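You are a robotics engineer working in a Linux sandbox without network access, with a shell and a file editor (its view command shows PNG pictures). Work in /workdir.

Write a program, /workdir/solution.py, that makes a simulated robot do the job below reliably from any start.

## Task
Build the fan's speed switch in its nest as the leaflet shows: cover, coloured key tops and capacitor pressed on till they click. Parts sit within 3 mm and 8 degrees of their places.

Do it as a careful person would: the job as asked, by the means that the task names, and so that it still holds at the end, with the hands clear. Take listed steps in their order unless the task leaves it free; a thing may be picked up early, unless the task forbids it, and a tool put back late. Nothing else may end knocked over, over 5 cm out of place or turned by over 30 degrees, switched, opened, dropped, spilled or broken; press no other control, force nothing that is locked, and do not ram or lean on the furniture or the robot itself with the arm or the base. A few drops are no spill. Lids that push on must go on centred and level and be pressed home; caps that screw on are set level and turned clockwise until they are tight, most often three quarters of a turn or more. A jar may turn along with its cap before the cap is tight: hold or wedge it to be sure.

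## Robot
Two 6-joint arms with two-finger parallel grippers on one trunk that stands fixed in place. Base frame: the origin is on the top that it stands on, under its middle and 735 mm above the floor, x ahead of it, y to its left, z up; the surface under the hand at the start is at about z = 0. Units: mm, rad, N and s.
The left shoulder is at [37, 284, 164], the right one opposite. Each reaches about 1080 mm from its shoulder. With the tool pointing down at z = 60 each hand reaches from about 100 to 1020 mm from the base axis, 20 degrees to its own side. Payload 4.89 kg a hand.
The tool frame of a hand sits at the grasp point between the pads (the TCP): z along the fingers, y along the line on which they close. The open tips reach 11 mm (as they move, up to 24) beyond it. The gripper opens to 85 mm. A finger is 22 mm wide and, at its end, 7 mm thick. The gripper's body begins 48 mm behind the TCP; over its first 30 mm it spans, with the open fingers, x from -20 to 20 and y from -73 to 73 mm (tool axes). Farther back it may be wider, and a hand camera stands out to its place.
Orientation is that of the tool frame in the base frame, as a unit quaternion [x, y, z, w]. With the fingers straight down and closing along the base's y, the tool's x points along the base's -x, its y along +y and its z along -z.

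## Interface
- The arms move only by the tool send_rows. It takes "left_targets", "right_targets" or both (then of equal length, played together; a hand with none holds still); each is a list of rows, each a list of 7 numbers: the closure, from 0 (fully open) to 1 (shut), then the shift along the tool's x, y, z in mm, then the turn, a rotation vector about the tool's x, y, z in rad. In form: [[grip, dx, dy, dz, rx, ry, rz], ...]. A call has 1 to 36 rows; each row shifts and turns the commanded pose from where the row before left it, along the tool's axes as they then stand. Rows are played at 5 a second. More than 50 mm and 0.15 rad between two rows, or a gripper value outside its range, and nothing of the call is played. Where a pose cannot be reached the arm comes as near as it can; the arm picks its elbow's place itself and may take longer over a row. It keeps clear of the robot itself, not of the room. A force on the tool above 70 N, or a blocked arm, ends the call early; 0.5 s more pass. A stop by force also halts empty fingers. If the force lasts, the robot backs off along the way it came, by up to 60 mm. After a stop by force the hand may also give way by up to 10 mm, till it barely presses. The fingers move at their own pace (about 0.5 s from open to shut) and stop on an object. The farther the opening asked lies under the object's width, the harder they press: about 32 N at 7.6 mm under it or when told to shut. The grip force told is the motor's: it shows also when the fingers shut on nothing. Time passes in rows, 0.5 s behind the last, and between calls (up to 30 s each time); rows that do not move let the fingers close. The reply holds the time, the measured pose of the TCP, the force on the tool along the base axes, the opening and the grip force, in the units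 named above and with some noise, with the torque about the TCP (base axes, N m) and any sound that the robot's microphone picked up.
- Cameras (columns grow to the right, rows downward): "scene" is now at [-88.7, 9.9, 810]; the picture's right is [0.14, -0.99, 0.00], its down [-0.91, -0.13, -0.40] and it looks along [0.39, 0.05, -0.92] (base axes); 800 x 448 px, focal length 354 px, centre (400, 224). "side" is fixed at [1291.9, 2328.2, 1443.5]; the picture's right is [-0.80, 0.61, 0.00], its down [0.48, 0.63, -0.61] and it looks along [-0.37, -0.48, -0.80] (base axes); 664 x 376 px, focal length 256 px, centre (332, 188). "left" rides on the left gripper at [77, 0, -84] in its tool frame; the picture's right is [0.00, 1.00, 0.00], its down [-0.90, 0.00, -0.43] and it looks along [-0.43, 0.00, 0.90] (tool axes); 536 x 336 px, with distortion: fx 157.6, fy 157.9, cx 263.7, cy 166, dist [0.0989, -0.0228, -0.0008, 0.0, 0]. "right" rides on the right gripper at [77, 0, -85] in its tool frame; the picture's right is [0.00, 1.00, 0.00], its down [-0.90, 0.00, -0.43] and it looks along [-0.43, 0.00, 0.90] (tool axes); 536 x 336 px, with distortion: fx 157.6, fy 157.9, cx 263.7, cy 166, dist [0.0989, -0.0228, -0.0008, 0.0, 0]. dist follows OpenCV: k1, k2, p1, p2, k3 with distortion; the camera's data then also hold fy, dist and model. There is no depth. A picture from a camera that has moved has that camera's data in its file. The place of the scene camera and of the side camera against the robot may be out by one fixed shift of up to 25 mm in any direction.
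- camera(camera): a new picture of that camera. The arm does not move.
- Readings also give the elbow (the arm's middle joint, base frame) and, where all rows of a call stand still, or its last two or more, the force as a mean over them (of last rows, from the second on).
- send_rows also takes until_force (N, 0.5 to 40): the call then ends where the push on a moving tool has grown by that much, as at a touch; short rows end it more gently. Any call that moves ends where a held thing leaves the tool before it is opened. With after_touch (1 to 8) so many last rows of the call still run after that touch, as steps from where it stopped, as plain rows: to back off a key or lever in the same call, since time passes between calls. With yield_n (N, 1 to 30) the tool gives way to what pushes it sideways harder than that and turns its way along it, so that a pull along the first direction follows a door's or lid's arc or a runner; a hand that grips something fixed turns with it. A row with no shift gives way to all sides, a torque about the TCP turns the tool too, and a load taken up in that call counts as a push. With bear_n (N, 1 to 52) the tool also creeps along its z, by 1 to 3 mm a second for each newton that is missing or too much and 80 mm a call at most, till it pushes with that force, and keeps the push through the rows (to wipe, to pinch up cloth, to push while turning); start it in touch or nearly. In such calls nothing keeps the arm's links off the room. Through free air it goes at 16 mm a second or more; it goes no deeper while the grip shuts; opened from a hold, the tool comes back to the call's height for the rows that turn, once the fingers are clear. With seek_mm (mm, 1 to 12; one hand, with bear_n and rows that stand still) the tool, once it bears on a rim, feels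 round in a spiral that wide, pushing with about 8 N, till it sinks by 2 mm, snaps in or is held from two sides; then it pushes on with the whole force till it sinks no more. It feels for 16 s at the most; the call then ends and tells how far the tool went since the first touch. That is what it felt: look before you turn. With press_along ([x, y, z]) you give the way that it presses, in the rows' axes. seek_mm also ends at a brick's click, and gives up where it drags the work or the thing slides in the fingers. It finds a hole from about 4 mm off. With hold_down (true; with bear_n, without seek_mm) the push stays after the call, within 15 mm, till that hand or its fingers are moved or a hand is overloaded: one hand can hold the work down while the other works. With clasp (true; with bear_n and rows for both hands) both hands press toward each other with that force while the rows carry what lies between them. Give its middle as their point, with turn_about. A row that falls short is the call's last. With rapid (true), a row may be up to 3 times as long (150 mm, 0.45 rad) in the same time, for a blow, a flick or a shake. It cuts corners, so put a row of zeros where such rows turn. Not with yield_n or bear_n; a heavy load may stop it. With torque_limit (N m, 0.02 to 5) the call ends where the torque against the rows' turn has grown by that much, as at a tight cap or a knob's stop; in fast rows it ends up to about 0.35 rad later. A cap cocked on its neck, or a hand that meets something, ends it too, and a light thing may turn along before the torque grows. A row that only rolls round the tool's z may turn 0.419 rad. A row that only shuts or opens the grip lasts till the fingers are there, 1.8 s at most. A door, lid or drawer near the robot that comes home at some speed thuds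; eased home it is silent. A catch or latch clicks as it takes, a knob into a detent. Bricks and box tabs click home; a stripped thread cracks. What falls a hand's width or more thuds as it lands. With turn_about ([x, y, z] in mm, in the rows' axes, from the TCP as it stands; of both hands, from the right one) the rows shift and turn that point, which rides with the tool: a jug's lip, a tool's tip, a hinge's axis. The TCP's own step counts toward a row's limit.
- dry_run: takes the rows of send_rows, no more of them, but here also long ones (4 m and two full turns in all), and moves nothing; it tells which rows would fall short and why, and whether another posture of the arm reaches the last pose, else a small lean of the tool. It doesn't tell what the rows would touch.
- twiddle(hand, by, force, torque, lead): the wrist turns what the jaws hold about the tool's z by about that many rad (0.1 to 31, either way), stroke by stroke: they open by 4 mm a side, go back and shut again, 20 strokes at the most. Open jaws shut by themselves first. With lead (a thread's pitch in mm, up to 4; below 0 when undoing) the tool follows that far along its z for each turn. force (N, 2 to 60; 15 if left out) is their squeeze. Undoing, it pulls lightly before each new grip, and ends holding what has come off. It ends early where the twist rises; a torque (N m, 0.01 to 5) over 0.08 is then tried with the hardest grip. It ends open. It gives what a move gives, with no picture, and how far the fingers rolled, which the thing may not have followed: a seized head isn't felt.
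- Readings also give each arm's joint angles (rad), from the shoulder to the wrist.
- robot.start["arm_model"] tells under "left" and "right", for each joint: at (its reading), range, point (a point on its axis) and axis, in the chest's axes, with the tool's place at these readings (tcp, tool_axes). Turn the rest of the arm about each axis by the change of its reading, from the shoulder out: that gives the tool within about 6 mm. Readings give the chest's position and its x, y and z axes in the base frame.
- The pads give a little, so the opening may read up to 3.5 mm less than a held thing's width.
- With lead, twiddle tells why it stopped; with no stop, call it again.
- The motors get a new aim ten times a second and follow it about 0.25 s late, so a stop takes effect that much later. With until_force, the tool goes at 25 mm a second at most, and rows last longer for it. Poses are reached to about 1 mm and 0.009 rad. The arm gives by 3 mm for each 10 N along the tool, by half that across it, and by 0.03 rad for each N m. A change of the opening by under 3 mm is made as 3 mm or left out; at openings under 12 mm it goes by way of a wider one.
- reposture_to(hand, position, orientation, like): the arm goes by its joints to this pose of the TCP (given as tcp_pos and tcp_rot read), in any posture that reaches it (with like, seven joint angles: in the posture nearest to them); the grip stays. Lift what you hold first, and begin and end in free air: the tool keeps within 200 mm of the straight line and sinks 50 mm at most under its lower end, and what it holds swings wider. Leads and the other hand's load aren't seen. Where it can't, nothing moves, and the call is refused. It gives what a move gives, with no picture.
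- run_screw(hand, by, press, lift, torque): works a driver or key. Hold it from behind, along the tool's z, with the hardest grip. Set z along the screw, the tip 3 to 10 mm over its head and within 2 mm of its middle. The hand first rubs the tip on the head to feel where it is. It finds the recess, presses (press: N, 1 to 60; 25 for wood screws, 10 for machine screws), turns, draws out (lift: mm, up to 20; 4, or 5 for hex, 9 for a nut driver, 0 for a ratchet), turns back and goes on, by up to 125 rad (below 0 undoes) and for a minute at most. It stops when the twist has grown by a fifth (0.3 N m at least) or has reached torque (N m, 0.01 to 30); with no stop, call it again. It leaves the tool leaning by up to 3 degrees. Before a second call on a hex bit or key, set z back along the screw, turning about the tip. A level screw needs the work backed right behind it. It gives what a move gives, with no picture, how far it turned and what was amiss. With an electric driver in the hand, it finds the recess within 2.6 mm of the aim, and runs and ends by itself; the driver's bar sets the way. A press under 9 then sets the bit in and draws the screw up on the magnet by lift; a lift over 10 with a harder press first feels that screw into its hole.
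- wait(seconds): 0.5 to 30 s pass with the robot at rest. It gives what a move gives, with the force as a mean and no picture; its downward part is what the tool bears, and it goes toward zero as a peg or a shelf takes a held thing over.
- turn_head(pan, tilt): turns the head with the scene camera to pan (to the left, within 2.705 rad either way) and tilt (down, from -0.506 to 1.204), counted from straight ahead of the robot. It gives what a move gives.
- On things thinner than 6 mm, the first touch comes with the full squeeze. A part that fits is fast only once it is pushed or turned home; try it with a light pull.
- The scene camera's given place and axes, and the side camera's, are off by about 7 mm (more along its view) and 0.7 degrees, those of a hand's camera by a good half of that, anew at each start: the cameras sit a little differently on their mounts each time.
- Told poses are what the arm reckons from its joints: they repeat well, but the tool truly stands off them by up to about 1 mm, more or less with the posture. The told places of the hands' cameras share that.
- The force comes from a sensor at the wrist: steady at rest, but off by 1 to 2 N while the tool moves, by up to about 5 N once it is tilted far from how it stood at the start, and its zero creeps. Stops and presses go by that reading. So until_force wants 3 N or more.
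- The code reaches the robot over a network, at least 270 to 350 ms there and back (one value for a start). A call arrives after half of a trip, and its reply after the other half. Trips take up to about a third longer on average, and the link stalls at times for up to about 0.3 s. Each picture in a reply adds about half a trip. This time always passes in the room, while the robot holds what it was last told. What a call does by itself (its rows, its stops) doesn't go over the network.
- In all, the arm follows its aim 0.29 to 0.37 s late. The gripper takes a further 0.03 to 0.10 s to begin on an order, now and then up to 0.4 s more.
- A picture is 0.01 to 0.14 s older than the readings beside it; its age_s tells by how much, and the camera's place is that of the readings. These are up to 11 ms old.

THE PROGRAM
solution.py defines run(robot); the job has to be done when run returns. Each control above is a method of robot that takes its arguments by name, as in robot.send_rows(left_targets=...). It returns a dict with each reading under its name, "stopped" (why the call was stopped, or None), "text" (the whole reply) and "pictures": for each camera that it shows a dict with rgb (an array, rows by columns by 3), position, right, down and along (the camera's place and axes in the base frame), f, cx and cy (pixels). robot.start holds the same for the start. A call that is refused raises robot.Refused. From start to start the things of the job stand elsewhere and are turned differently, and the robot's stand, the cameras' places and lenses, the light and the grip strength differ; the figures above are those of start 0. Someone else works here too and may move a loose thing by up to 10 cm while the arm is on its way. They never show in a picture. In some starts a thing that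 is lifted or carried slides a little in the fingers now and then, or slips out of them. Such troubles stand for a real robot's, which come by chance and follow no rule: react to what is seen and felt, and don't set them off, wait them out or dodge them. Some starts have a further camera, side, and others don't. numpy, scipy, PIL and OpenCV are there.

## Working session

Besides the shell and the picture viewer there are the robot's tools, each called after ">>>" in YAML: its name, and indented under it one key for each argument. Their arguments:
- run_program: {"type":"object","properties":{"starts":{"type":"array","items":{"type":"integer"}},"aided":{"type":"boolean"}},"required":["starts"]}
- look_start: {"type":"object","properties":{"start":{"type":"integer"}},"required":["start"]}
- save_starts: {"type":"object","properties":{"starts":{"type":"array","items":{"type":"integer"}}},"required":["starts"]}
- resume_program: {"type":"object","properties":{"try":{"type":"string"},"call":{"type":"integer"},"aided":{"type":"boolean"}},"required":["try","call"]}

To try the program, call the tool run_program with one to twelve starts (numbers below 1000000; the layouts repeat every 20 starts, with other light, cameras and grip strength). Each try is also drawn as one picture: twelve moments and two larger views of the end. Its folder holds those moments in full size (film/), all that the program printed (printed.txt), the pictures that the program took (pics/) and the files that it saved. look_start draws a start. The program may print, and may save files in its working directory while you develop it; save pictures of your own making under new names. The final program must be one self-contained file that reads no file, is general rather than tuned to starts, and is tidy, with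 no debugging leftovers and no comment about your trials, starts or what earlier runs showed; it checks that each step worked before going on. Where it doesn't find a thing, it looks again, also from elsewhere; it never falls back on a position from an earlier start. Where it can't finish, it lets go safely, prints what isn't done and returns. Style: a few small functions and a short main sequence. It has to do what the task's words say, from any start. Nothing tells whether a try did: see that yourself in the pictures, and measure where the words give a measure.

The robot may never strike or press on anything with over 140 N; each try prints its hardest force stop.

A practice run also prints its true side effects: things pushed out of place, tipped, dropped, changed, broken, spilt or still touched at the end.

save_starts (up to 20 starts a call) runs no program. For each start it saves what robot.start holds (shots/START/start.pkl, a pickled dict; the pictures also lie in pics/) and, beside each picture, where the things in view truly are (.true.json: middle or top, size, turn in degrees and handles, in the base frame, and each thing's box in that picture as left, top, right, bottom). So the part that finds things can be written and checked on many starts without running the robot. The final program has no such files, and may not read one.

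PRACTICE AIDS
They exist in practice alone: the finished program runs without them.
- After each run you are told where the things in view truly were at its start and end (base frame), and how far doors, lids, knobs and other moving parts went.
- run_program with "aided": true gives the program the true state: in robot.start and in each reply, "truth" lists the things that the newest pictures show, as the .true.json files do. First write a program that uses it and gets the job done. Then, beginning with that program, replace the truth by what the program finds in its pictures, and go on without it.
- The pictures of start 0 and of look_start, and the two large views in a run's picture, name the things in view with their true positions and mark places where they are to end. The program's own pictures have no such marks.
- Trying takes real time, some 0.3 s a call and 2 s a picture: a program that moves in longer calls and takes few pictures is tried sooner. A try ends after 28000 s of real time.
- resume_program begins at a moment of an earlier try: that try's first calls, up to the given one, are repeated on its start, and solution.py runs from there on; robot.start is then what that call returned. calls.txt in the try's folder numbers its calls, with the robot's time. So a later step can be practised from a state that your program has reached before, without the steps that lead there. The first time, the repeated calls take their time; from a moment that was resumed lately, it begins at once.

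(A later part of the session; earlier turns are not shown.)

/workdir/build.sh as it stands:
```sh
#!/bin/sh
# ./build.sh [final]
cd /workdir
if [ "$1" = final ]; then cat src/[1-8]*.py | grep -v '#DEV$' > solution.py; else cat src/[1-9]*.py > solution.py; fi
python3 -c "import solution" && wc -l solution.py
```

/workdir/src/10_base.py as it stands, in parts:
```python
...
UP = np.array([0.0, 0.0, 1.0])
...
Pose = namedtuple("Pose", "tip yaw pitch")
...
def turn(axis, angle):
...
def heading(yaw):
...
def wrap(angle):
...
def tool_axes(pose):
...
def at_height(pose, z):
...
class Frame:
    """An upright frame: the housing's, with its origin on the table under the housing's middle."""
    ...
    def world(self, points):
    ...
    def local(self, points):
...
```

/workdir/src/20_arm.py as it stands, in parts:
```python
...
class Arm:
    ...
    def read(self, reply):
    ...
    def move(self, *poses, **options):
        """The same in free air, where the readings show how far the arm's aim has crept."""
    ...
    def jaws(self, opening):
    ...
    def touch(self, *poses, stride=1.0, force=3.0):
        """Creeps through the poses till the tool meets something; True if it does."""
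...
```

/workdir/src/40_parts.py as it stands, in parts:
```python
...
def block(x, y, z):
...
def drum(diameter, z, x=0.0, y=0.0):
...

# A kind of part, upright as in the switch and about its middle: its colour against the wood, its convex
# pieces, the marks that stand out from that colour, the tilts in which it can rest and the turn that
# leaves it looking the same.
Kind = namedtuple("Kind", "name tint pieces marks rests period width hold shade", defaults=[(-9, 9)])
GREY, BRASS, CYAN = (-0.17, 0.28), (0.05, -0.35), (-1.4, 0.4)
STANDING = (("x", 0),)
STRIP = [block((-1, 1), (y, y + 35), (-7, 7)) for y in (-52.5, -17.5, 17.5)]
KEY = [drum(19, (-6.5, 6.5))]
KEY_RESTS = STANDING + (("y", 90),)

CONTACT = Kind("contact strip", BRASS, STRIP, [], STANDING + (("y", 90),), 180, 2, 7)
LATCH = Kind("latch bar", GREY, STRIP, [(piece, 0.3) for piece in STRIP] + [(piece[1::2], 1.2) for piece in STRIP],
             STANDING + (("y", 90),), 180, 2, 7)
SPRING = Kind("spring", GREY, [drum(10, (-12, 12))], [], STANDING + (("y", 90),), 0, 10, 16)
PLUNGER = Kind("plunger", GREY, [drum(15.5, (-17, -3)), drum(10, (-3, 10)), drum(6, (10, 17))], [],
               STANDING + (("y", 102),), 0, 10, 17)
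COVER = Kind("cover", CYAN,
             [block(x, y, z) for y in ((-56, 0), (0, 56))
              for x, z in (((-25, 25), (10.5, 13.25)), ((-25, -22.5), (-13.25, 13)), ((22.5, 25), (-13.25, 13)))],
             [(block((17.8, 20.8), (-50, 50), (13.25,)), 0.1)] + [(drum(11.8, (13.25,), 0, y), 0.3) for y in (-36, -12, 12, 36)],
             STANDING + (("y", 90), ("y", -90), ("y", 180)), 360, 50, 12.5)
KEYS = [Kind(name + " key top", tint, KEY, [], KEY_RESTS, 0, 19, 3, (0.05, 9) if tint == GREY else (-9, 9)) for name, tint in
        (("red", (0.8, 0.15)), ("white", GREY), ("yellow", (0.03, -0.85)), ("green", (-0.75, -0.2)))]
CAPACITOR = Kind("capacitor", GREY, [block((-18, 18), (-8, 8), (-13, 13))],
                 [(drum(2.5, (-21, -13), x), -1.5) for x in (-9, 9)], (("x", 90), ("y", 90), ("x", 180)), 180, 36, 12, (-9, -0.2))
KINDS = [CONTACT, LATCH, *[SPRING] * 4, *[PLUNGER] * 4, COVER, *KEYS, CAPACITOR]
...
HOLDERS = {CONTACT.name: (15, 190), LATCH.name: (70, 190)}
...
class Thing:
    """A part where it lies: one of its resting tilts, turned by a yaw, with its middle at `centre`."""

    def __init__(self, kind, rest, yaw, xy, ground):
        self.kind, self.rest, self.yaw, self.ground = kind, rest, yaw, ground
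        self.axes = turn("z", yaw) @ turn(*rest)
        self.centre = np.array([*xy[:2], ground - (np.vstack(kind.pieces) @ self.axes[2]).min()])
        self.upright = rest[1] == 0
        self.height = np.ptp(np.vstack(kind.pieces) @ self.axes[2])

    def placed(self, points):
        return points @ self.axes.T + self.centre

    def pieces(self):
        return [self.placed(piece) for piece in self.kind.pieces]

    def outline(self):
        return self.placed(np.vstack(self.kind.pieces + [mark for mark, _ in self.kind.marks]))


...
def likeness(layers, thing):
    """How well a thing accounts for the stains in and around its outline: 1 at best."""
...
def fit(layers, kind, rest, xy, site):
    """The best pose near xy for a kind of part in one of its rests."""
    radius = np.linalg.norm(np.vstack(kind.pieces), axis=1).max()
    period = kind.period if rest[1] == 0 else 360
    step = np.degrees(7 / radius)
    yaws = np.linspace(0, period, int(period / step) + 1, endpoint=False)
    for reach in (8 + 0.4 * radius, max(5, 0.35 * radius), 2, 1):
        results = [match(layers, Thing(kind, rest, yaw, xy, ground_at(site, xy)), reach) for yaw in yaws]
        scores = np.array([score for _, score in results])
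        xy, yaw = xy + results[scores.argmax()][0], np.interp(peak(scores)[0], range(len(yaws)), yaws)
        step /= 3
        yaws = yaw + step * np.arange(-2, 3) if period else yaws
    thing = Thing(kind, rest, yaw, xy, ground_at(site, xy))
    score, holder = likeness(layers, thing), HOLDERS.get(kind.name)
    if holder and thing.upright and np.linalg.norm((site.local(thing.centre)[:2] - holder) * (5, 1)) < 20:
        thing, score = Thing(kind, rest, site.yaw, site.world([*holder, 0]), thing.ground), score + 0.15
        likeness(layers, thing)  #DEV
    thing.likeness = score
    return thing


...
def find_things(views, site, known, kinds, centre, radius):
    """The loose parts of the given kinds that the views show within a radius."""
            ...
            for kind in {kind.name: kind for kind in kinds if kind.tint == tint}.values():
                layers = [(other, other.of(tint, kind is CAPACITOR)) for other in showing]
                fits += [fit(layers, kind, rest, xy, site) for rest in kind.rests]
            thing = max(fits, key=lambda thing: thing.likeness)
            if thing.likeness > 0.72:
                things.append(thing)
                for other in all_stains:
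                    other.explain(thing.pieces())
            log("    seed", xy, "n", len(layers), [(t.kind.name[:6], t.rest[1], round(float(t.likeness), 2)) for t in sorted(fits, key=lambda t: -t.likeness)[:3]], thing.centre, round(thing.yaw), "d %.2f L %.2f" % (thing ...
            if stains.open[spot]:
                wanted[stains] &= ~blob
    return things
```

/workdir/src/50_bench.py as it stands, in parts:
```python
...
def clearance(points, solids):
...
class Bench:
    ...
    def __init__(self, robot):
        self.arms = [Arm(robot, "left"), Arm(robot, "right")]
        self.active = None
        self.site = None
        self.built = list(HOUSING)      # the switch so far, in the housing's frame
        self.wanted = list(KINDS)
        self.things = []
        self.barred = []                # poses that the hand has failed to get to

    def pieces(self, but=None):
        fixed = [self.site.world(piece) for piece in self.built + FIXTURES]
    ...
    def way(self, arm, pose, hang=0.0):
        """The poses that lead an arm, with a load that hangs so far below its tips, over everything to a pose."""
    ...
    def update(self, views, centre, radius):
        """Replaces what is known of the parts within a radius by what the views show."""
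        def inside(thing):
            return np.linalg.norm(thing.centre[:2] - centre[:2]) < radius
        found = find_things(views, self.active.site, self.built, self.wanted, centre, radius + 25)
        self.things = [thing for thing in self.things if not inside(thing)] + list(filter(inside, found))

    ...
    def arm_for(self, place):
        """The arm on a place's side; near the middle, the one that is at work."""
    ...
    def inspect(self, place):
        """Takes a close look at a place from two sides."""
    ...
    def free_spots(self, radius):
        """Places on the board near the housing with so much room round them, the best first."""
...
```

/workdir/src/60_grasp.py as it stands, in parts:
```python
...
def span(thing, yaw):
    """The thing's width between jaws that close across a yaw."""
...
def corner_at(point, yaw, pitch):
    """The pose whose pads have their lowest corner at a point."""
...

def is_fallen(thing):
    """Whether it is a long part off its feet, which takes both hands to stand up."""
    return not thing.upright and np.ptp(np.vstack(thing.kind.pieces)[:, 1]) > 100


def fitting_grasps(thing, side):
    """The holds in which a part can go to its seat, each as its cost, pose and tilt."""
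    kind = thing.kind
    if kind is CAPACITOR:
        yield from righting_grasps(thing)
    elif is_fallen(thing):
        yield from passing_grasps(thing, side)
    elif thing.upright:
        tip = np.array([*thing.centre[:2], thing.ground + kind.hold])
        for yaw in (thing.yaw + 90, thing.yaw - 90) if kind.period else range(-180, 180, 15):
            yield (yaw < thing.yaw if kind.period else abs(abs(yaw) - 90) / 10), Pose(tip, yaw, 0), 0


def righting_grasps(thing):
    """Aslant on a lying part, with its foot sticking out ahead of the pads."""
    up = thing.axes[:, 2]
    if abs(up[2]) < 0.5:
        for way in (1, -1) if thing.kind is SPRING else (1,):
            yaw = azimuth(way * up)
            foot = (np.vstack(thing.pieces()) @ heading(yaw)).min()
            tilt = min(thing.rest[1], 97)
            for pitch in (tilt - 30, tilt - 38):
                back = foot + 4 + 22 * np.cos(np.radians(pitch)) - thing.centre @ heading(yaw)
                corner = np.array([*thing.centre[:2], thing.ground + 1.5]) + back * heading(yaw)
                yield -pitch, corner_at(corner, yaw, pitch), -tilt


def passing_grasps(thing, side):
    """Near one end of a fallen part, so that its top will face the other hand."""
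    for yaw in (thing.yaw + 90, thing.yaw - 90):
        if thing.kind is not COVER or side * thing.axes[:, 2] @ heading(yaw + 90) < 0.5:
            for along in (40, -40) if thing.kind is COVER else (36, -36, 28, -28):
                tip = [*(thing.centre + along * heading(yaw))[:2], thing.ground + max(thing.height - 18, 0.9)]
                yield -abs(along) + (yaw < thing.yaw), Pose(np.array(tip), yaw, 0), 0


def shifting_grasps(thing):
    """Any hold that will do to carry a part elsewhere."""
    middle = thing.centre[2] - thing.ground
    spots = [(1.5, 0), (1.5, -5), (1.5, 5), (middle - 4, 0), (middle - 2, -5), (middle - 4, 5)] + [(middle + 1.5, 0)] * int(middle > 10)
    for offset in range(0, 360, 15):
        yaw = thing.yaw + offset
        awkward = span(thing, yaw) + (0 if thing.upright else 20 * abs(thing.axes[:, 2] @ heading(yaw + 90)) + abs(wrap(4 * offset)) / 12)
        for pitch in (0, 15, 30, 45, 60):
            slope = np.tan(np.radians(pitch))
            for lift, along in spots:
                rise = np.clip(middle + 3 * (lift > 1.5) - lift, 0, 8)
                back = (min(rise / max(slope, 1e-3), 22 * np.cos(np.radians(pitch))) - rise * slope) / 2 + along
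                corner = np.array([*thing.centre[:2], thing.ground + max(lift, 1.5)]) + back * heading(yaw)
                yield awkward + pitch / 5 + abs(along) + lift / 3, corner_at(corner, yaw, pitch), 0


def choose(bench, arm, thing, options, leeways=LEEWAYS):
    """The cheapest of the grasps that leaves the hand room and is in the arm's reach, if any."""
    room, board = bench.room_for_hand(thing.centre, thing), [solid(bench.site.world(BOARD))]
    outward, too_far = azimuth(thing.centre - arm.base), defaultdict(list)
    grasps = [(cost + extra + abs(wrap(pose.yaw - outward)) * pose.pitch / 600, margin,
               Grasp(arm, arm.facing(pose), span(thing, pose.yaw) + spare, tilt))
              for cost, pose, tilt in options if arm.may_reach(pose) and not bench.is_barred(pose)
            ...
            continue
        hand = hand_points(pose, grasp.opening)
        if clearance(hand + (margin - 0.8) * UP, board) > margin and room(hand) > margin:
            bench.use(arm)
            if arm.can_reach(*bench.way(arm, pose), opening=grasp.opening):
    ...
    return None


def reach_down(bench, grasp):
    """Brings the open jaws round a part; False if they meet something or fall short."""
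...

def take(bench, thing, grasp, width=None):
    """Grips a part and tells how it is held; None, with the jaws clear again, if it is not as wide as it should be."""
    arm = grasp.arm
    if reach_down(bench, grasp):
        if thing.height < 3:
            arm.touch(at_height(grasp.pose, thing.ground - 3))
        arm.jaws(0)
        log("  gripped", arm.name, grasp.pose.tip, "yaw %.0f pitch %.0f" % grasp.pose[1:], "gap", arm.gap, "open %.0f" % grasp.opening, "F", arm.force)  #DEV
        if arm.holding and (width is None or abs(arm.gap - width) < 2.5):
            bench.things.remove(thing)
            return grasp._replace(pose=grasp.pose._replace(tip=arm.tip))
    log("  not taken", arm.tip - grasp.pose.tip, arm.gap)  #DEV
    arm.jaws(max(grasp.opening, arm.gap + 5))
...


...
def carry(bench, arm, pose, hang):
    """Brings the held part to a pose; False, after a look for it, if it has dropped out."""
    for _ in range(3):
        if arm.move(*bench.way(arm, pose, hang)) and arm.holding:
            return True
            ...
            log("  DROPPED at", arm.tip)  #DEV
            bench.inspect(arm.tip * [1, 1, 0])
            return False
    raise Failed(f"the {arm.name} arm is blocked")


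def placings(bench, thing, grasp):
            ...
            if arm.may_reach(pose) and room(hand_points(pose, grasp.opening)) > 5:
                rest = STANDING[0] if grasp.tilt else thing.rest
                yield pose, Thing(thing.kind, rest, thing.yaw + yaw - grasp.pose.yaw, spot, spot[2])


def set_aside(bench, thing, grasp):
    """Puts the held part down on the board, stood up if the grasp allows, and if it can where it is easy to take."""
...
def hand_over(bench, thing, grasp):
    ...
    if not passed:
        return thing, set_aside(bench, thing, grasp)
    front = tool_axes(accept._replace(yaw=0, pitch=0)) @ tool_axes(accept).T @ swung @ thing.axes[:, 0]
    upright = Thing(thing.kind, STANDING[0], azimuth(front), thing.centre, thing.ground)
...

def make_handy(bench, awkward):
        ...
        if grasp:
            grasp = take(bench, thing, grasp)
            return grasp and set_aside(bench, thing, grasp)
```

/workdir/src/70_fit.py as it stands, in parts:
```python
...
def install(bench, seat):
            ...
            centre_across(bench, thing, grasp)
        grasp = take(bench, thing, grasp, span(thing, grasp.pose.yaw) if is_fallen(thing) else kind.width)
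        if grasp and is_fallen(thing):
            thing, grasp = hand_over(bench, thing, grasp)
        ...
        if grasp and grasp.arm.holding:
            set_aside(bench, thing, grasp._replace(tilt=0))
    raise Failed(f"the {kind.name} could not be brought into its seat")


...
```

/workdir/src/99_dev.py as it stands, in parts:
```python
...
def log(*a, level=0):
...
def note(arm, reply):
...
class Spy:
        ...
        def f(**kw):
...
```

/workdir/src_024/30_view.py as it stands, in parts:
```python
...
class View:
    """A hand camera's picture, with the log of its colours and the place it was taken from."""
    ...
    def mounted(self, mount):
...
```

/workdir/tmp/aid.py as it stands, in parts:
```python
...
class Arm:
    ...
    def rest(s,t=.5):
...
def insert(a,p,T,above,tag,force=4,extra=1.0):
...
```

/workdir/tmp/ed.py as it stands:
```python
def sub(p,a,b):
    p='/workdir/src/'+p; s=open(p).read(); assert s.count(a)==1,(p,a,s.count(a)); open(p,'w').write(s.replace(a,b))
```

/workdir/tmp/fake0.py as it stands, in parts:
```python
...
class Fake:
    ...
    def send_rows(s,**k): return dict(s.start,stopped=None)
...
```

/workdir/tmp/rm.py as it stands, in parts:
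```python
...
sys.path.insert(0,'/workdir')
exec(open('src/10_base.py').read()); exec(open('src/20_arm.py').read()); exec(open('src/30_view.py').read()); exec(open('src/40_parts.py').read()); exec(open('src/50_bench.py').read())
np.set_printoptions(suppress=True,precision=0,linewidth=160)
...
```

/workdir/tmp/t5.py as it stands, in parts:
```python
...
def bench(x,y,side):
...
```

```bash
cd /workdir
mv src/98_test.py tmp/98_pinch.py; python3 - <<'E'
import sys,re; sys.path.insert(0,'tmp')
from ed import sub
P='40_parts.py'
sub(P,'''# A kind of part, upright as in the switch and about its middle: its colour against the wood, its convex
# pieces, the marks that stand out from that colour, the tilts in which it can rest and the turn that
# leaves it looking the same.
Kind = namedtuple("Kind", "name tint pieces marks rests period width hold shade", defaults=[(-9, 9)])
GREY, BRASS, CYAN = (-0.17, 0.28), (0.05, -0.35), (-1.4, 0.4)
STANDING = (("x", 0),)
STRIP = [block((-1, 1), (y, y + 35), (-7, 7)) for y in (-52.5, -17.5, 17.5)]
KEY = [drum(19, (-6.5, 6.5))]
KEY_RESTS = STANDING + (("y", 90),)

CONTACT = Kind("contact strip", BRASS, STRIP, [], STANDING + (("y", 90),), 180, 2, 7)
LATCH = Kind("latch bar", GREY, STRIP, [(piece, 0.3) for piece in STRIP] + [(piece[1::2], 1.2) for piece in STRIP],
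             STANDING + (("y", 90),), 180, 2, 7)
SPRING = Kind("spring", GREY, [drum(10, (-12, 12))], [], STANDING + (("y", 90),), 0, 10, 16)
PLUNGER = Kind("plunger", GREY, [drum(15.5, (-17, -3)), drum(10, (-3, 10)), drum(6, (10, 17))], [],
               STANDING + (("y", 102),), 0, 10, 17)
''','''# A way to rest: tilted about one of the part's own axes, or perched so high on something else.
Rest = namedtuple("Rest", "tilt axis perch", defaults=["y", 0])
STANDING, LYING = Rest(0), Rest(90)

# A kind of part, upright as in the switch and about its middle: its colour against the wood, its convex
# pieces, the marks that stand out from that colour, the ways in which it can rest, the turn that leaves it
# looking the same, its width and the fingertips' height where it is held, and how dark or light it may be.
Kind = namedtuple("Kind", "name tint pieces marks rests period width hold shade", defaults=[(-9, 9)])
GREY, BRASS, CYAN = (-0.17, 0.28), (0.05, -0.35), (-1.4, 0.4)
STRIP = [block((-1, 1), (y, y + 35), (-7, 7)) for y in (-52.5, -17.5, 17.5)]
STRIP_RESTS = (STANDING, LYING, Rest(0, perch=7))
KEY = [drum(19, (-6.5, 6.5))]

CONTACT = Kind("contact strip", BRASS, STRIP, [], STRIP_RESTS, 180, 2, 7)
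LATCH = Kind("latch bar", GREY, STRIP, [(piece, 0.3) for piece in STRIP] + [(piece[1::2], 1.2) for piece in STRIP],
             STRIP_RESTS, 180, 2, 7)
SPRING = Kind("spring", GREY, [drum(10, (-12, 12))], [], (STANDING, LYING), 0, 10, 16)
PLUNGER = Kind("plunger", GREY, [drum(15.5, (-17, -3)), drum(10, (-3, 10)), drum(6, (10, 17))], [],
               (STANDING, Rest(102)), 0, 10, 17)
''')
sub(P,'STANDING + (("y", 90), ("y", -90), ("y", 180)), 360','(STANDING, LYING, Rest(-90), Rest(180)), 360')
sub(P,'KEY, [], KEY_RESTS, 0','KEY, [], (STANDING, LYING), 0')
sub(P,'(("x", 90), ("y", 90), ("x", 180)), 180','(Rest(90, "x"), LYING, Rest(180)), 180')
sub(P,'''    """A part where it lies: one of its resting tilts, turned by a yaw, with its middle at `centre`."""''','''    """A part where it lies: in one of its rests, turned by a yaw, with its middle at `centre`."""''')
sub(P,'''        self.axes = turn("z", yaw) @ turn(*rest)
        self.centre = np.array([*xy[:2], ground - (np.vstack(kind.pieces) @ self.axes[2]).min()])
        self.upright = rest[1] == 0
        self.height = np.ptp(np.vstack(kind.pieces) @ self.axes[2])
''','''        self.axes = turn("z", yaw) @ turn(rest.axis, rest.tilt)
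        levels = np.vstack(kind.pieces) @ self.axes[2]
        self.centre = np.array([*xy[:2], ground + rest.perch - levels.min()])
        self.height = np.ptp(levels)
        self.upright = rest.tilt == 0
        self.long = kind.pieces is STRIP or kind is COVER
        self.fallen = self.long and not self.upright        # then it takes both hands to stand it up
''')
sub(P,'period = kind.period if rest[1] == 0 else 360','period = kind.period if rest.tilt == 0 or kind.pieces is STRIP else 360')
sub(P,'''    score, holder = likeness(layers, thing), HOLDERS.get(kind.name)
    if holder and thing.upright and np.linalg.norm((site.local(thing.centre)[:2] - holder) * (5, 1)) < 20:
        thing, score = Thing(kind, rest, site.yaw, site.world([*holder, 0]), thing.ground), score + 0.15
''','''    score, holder = likeness(layers, thing), HOLDERS.get(kind.name)
    x, y, _ = site.local(thing.centre)
    if holder and rest == STANDING and np.hypot(5 * (x - holder[0]), y - holder[1]) < 20:
        place = site.world([holder[0], y if abs(y - holder[1]) > 3 else holder[1], 0])
        thing, score = Thing(kind, rest, site.yaw, place, thing.ground), score + 0.15
''')
G='60_grasp.py'
s=open('src/'+G).read()
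a=s.index('def is_fallen'); b=s.index('def fitting_grasps'); s=s[:a]+s[b:]
s=re.sub(r'is_fallen\((\w+)\)',r'\1.fallen',s).replace('thing.rest[1]','thing.rest.tilt').replace('STANDING[0]','STANDING')
a=s.index('def passing_grasps'); b=s.index('def choose(')
s=s[:a]+'''def passing_grasps(thing, side):
    """Near one end of a fallen part, such that its top will face the other hand. Only the pads' corners can nip a flat strip."""
    for yaw in (thing.yaw + 90, thing.yaw - 90):
        if thing.kind is not COVER or side * thing.axes[:, 2] @ heading(yaw + 90) < 0.5:
            for cost, along in enumerate((-31, 51) if thing.kind is COVER else (-25, 45, -18, 39)):
                corner = np.array([*thing.centre[:2], thing.ground + max(thing.height - 20, 1)]) + along * heading(yaw)
                yield cost, corner_at(corner, yaw, 12), 90


def shifting_grasps(thing):
    """Any hold that will do to carry a part elsewhere; a long part is only taken square."""
    middle = thing.centre[2] - thing.ground
    spots = [(1.5, 0), (1.5, -5), (1.5, 5), (middle - 4, 0), (middle - 2, -5), (middle - 4, 5)] + [(middle + 1.5, 0)] * int(middle > 10)
    if thing.long:
        spots = [(middle - 2, along) for along in (0, -15, 15, -30, 30, -42, 42)]
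    for offset in (90, 270) if thing.long else range(0, 360, 15):
        yaw = thing.yaw + offset
        awkward = span(thing, yaw) + (0 if thing.upright else 20 * abs(thing.axes[:, 2] @ heading(yaw + 90)) + abs(wrap(4 * offset)) / 12)
        for pitch in range(15 * int(thing.height < 3), 61, 15):
            slope = np.tan(np.radians(pitch))
            for lift, along in spots:
                rise = np.clip(middle + 3 * (lift > 1.5) - lift, 0, 8)
                back = (min(rise / max(slope, 1e-3), 22 * np.cos(np.radians(pitch))) - rise * slope) / 2 + along
                corner = np.array([*thing.centre[:2], thing.ground + max(lift, 1.5)]) + back * heading(yaw)
                yield awkward + pitch / 5 + abs(along) + lift / 3, corner_at(corner, yaw, pitch), 0


'''+s[b:]
open('src/'+G,'w').write(s)
sub(G,'    elif thing.upright:\n        tip','    elif thing.rest == STANDING:\n        tip')
sub(G,'''        if clearance(hand + (margin - 0.8) * UP, board) > margin and room(hand) > margin:
''','''        between = pose.tip + block((-10, 0, 10), np.linspace(-0.5, 0.5, 9) * grasp.opening, (-1, -8)) @ tool_axes(pose).T
        if clearance(hand + (margin - 0.8) * UP, board) > margin and room(hand) > margin and room(between) > 0:
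''')
sub(G,'''def take(bench, thing, grasp, width=None):
    """Grips a part and tells how it is held; None, with the jaws clear again, if it is not as wide as it should be."""
    arm = grasp.arm
    if reach_down(bench, grasp):
        if thing.height < 3:
            arm.touch(at_height(grasp.pose, thing.ground - 3))
        arm.jaws(0)
''','''def take(bench, thing, grasp, widths):
    """Grips a part and tells how it is held; None, with the jaws clear again, if what they find is not between the widths."""
    arm = grasp.arm
    if reach_down(bench, grasp):
        for _ in range(2 * int(thing.height < 3)):
            arm.touch(at_height(grasp.pose, grasp.pose.tip[2] - 4))
        arm.jaws(0)
''')
sub(G,'''        if arm.holding and (width is None or abs(arm.gap - width) < 2.5):
            bench.things.remove(thing)
            return grasp._replace(pose=grasp.pose._replace(tip=arm.tip))
''','''        if arm.holding and min(widths) - 2.5 < arm.gap < max(widths) + 2.5:
            bench.things.remove(thing)
            return grasp._replace(pose=grasp.pose._replace(tip=arm.tip))
        bench.misses.append(thing.centre)
''')
sub(G,'grasp = take(bench, thing, grasp)','grasp = take(bench, thing, grasp, (0, span(thing, grasp.pose.yaw) + 1))')
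sub(G,'''    for _ in range(3):
        if arm.move(*bench.way(arm, pose, hang)) and arm.holding:''','''    start = arm.tip
    for _ in range(3):
        if arm.move(*bench.way(arm, pose, hang)) and arm.holding:''')
sub(G,'''            bench.inspect(arm.tip * [1, 1, 0])
''','''            for place in (arm.tip, start):
                bench.inspect(place * [1, 1, 0])
''')
sub(G,'rest = STANDING if grasp.tilt else thing.rest','rest = STANDING if grasp.tilt else thing.rest._replace(perch=0)')
sub(G,'-giver.side * abs(thing.rest.tilt) / 2, 90)','-giver.side * abs(thing.rest.tilt) / 2, grasp.pose.pitch + grasp.tilt)')
sub(G,'return thing, set_aside(bench, thing, grasp)\n    front','set_aside(bench, thing, grasp._replace(tilt=0))\n        return thing, None\n    front')
F='70_fit.py'
sub(F,'''        grasp = take(bench, thing, grasp, span(thing, grasp.pose.yaw) if is_fallen(thing) else kind.width)
        if grasp and is_fallen(thing):''','''        grasp = take(bench, thing, grasp, [span(thing, grasp.pose.yaw) if thing.fallen else kind.width])
        if grasp and thing.fallen:''')
B='50_bench.py'
sub(B,'''        self.barred = []                # poses that the hand has failed to get to
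''','''        self.barred = []                # poses that the hand has failed to get to
        self.misses = []                # places where the jaws have not found what the pictures showed
''')
sub(B,'''        found = find_things(views, self.active.site, self.built, self.wanted, centre, radius + 25)
''','''        found = [thing for thing in find_things(views, self.active.site, self.built, self.wanted, centre, radius + 25)
                 if sum(np.linalg.norm(thing.centre - place) < 5 for place in self.misses) < 3]
''')
E
grep -n "rest\[" src/*; grep -n "STANDING\[" src/*; sed -i 's/t.rest\[1\]/t.rest.tilt + t.rest.perch/' src/*.py; ./build.sh
```

```text
src/40_parts.py:236:            log("    seed", xy, "n", len(layers), [(t.kind.name[:6], t.rest[1], round(float(t.likeness), 2)) for t in sorted(fits, key=lambda t: -t.likeness)[:3]], thing.centre, round(thing.yaw), "d %.2f L %.2f" % (thing.depth, thing.light), level=2)  #DEV
src/70_fit.py:135:        log("survey", [(t.kind.name[:6], t.rest[1], *t.centre[:2].round().astype(int).tolist()) for t in bench.things])  #DEV
1182 solution.py
```

```bash
cd /workdir; sed -n 40,70p tmp/replay.py; cat > tmp/rp2.py <<'E'
import sys,glob; sys.path.insert(0,'/workdir'); sys.path.insert(0,'/workdir/tmp')
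import numpy as np, solution as S, pickle
from multiprocessing import Pool
def load(d,n):
    name,pic,tcp,tip,mount,site,pose,truth=pickle.load(open('%s/v%03d.pkl'%(d,n),'rb'))[:8]
    return S.View(pic,tcp,tip).mounted(mount),site and S.Frame(*site),truth,name
def pairs(d):
    cur=[];out=[]
    for l in open(d+'/log.txt'):
        x=l.split('] ',1)[1]
        if x.startswith('    view'): cur.append(int(x.split()[1]))
        elif x.startswith('    seed') or x.startswith('  in hand') or ' site ' in x or x.startswith('survey') or 'ERR' in x:
            if len(cur)==2: out.append((d,cur))
            cur=[]
    return out
def one(g):
    d,ns=g; L=[load(d,n) for n in ns]; views=[l[0] for l in L]; site=L[-1][1]
    centre=np.mean([v.origin for v in views],0); base=np.array([60,420*(1 if L[0][3]=='left' else -1),0]); u=(centre-base)*[1,1,0]; centre=centre+25*u/np.linalg.norm(u)
    T=[t for l in L for t in l[2] or [] if ('latch' in t['name'] or 'contact' in t['name']) and np.linalg.norm((t['centre']-centre)[:2])<70 and abs(site.local(t['centre'])[1])+abs(site.local(t['centre'])[0])>25]
    T=list({t['name']:t for t in T}.values())
    if not T: return ''
    F=S.find_things(views,site,list(S.HOUSING),list(S.KINDS),centre,100)
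    o=[]
    for t in T:
        c=[f for f in F if f.kind.name in t['name']]
        o.append('%s z%d tilt%d -> '%(t['name'][:5],t['centre'][2],t['tilt'])+(' '.join('%s/%s %s l%.2f'%(f.rest.tilt,f.rest.perch,(f.centre-t['centre']).round(1),f.likeness) for f in c) or 'MISSED'))
    return '%s %s '%(d[-12:],ns)+' | '.join(o)
if __name__=='__main__':
    G=[g for p in sys.argv[1:] for d in sorted(glob.glob(p)) for g in pairs(d)]
    with Pool(2) as p:
        for l in p.imap(one,G):
            if l: print(l,flush=True)
E
time python3 tmp/rp2.py 'runs/025_start10[1358]' runs/025_start127 | cut -c1-170
```

```text
        if c:
            f=c[0];F.remove(f);e=(f.centre-t['centre'])[:2]
            stat.append((f.kind.name[:6],len(ns)>2,f.likeness,np.linalg.norm(e)))
            if (t['tilt']>20)==f.upright and f.kind is not S.CAPACITOR: out.append('REST %s %s tilt %s'%(f.kind.name,f.rest,t['tilt']))
        elif np.linalg.norm((t['centre']-centre)[:2])<rad-35: out.append('MISS %s %s tilt %s'%(t['name'],np.round(t['centre']),t['tilt']))
    for f in F: out.append('FALSE %s %s %s %.2f'%(f.kind.name,f.rest,site.local(f.centre).round(),f.likeness))
    return g,out,stat
if __name__=='__main__':
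    G=[g for d in sys.argv[1:] for g in groups(d)]
    if os.environ.get('M'): G=[g for g in G if eval(os.environ['M'])]
    R=Pool(os.cpu_count()).map(one,G,1)
    n=0
    for g,out,_ in R:
        if out:
            n+=1
            if n<=int(os.environ.get('E',40)): print(g[0][5:],g[1][0],len(g[1]),g[2],out)
    print(len(G),'groups',n,'with faults')
    st=[s for r in R for s in r[2]]
    for k in sorted({s[:2] for s in st}):
        a=np.array([s[2:] for s in st if s[:2]==k]); print(k,len(a),'like min %.2f med %.2f  err med %.1f max %.1f'%(a[:,0].min(),np.median(a[:,0]),np.median(a[:,1]),a[:,1].max()))
025_start101 [33, 34] latch z19 tilt0 -> 0/0 [ 0.1  0.1 -1.1] l0.95 | conta z19 tilt0 -> 0/0 [ 0.1  0.1 -1.1] l1.12
025_start101 [35, 36] conta z22 tilt4 -> 0/0 [-0.4 -0.2 -4.1] l0.90
025_start101 [37, 38] conta z22 tilt4 -> 0/0 [-0.1  0.2 -4.1] l0.92
025_start101 [40, 41] latch z19 tilt0 -> 0/0 [ 0.1  0.1 -1.1] l0.99
025_start101 [42, 43] latch z17 tilt122 -> 90/0 [ 0.9  0.1 -5.1] l0.83
025_start101 [44, 45] latch z17 tilt122 -> 90/0 [ 1.4  0.3 -5.1] l0.84
025_start101 [46, 47] latch z19 tilt180 -> 0/0 [ 0.5  0.1 -1.1] l0.92
025_start103 [33, 34] latch z19 tilt0 -> 0/0 [-0.8  0.1 -0.5] l0.93 | conta z19 tilt0 -> 0/0 [-0.8  0.2 -0.5] l1.11
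025_start103 [35, 36] conta z19 tilt0 -> 0/0 [-1.5 -0.4 -0.5] l0.98
025_start103 [37, 38] conta z19 tilt0 -> 0/0 [-1.7 -0.1 -0.5] l0.98
025_start103 [40, 41] latch z19 tilt0 -> 0/0 [-0.8  0.1 -0.5] l1.01
025_start103 [42, 43] latch z25 tilt7 -> 0/7 [-0.3 -1.9  0.5] l0.73
025_start103 [54, 55] latch z25 tilt7 -> 0/7 [-0.2 -2.6  0.5] l0.75
025_start103 [66, 67] latch z25 tilt7 -> 0/7 [ 0.1 -9.2  0.5] l0.72
025_start103 [78, 79] latch z25 tilt7 -> 0/7 [-0.4 -3.3  0.5] l0.75
025_start105 [33, 34] latch z19 tilt0 -> 0/0 [-0.7  0.2 -0.4] l0.94 | conta z19 tilt0 -> 0/0 [-0.7  0.  -0.4] l1.09
025_start105 [35, 36] latch z19 tilt0 -> 0/0 [-0.7  0.2 -0.4] l0.98 | conta z19 tilt0 -> 0/0 [-0.2  0.3 -0.4] l0.98
025_start105 [37, 38] latch z19 tilt0 -> 0/0 [-0.7  0.2 -0.4] l0.97 | conta z19 tilt0 -> 0/0 [-0.1 -0.1 -0.4] l0.97
025_start105 [39, 40] conta z19 tilt0 -> 0/0 [-0.4  0.6 -0.4] l0.98
025_start105 [42, 43] latch z19 tilt0 -> 0/0 [-0.7  0.2 -0.4] l1.02
025_start105 [44, 45] latch z19 tilt0 -> 0/0 [-0.4 -0.2 -0.4] l0.92
025_start105 [46, 47] latch z19 tilt0 -> 0/0 [-0.2  0.5 -0.4] l0.92
025_start105 [48, 49] latch z19 tilt0 -> 0/0 [-0.3  0.7 -0.4] l0.90
025_start108 [33, 34] latch z19 tilt0 -> 0/0 [ 0.  -0.2 -1. ] l1.00 | conta z19 tilt0 -> 0/0 [ 0. -0. -1.] l1.11
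025_start108 [35, 36] latch z19 tilt0 -> 0/0 [ 0.  -0.2 -1. ] l1.03 | conta z25 tilt7 -> 0/7 [-0.8 -0.4  0. ] l0.88
025_start108 [37, 38] latch z19 tilt0 -> 0/0 [ 0.  -0.2 -1. ] l1.02 | conta z25 tilt7 -> 0/7 [-0.4 -0.2  0. ] l0.87
025_start108 [39, 40] conta z19 tilt0 -> 0/0 [-1.  -0.1 -1. ] l0.98
025_start108 [42, 43] latch z19 tilt0 -> 0/0 [ 0.  -0.2 -1. ] l1.04
025_start108 [44, 45] latch z19 tilt0 -> 0/0 [-0.7 -0.4 -1. ] l0.92
025_start108 [46, 47] latch z19 tilt0 -> 0/0 [-0.6 -0.3 -1. ] l0.92
025_start127 [33, 34] latch z19 tilt0 -> 0/0 [-0.8  0.1 -0.2] l0.92 | conta z19 tilt0 -> 0/0 [-0.8 -0.  -0.2] l1.10
025_start127 [35, 36] conta z26 tilt1 -> 0/7 [ 0.1 -0.7 -0.2] l0.93
025_start127 [47, 48] conta z26 tilt1 -> 0/7 [-0.4  7.7 -0.6] l0.92
025_start127 [50, 51] conta z19 tilt0 -> 0/0 [-1.4 -1.  -0.6] l0.97
025_start127 [53, 54] latch z19 tilt0 -> 0/0 [-0.8  0.1 -0.2] l1.01
025_start127 [55, 56] latch z19 tilt0 -> 0/0 [ 0.1  1.3 -0.2] l0.91
025_start127 [57, 58] latch z19 tilt0 -> 0/0 [ 0.2  0.5 -0.2] l0.90
025_start127 [59, 60] latch z19 tilt0 -> 0/0 [ 0.3  0.3 -0.2] l0.88
real	2m14.389s
user	4m17.141s
sys	0m1.098s
```

```bash
cd /workdir; python3 - <<'E'
import sys,re; sys.path.insert(0,'tmp')
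from ed import sub
P='40_parts.py'
sub(P,'STRIP_RESTS = (STANDING, LYING, Rest(0, perch=7))','STRIP_RESTS = (STANDING, LYING, Rest(7, "x"), Rest(0, perch=9))')
sub(P,'self.upright = rest.tilt == 0','self.upright = abs(rest.tilt) < 20')
sub(P,'period = kind.period if rest.tilt == 0 or kind.pieces is STRIP else 360','period = kind.period if rest.tilt == 0 or kind.pieces is STRIP and rest == LYING else 360')
sub('60_grasp.py','rest = STANDING if grasp.tilt else thing.rest._replace(perch=0)','rest = STANDING if grasp.tilt or thing.upright else thing.rest')
E
cat > src/98_test.py <<'E'


# sabotage test: drop the long parts on purpose
STEPS = [STEPS[0], STEPS[1], STEPS[10]]
_carry, _dropped = carry, set()
def carry(bench, arm, pose, hang):
    key = 'cover' if len(bench.wanted) == 14 else len(bench.wanted)
    if key not in _dropped:
        _dropped.add(key)
        rng = np.random.default_rng(int(abs(bench.arms[0].mount[0]) * 1e4) + len(_dropped))
        way, start = bench.way(arm, pose, hang), arm.tip
        def R(g, r, k, dz=0.):
            reply = arm.robot.send_rows(**{arm.name + '_targets': [[g, 0., 0., dz, float(r), 0., 0.]] * k})
            arm.read(reply); note(arm, reply)
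        if key == 'cover':
            spot = [s for s in bench.free_spots(130) if bench.arm_for(s) is arm][0]
            arm.move(*bench.way(arm, Pose(spot + 130 * UP, 0 if abs(arm.pose.yaw) < 90 else 180 * np.sign(arm.pose.yaw), 0), hang))
            roll, n, g = 0.14 * (1 if abs(arm.pose.yaw) < 90 else -1), rng.choice([7, 9, 11]), 0.1
            R(1., roll, 1)
            roll *= 1 if arm.axes[1, 2] * arm.side < 0 else -1
            if roll * (1 if abs(arm.pose.yaw) < 90 else -1) < 0: R(1., roll, 2)
            n -= 1; back = n + 1
        else:
            share = rng.uniform(0.0, 0.2)
            arm.move(*way[:3], way[2]._replace(tip=way[2].tip + share * (way[3].tip - way[2].tip) + [rng.uniform(-20, 20), 0, 0], yaw=way[2].yaw + rng.uniform(-10, 10), pitch=rng.uniform(-5, 5)))
            roll, n, g = rng.choice([-1, 1]) * 0.1, rng.choice([1, 3, 4]), 0.8
            back = n
        R(1., roll, n); R(g, 0, 1); R(g, 0, 3); R(g, 0, 3, -20.); R(g, -roll, back)
        arm.pose = arm.pose._replace(tip=arm.tip)
        arm.jaws(0)
        log('  SABOTAGE', key, arm.tip, n)
        for place in (arm.tip, start):
            bench.inspect(place * [1, 1, 0])
        return False
    return _carry(bench, arm, pose, hang)
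E
./build.sh
```

```text
1217 solution.py
```

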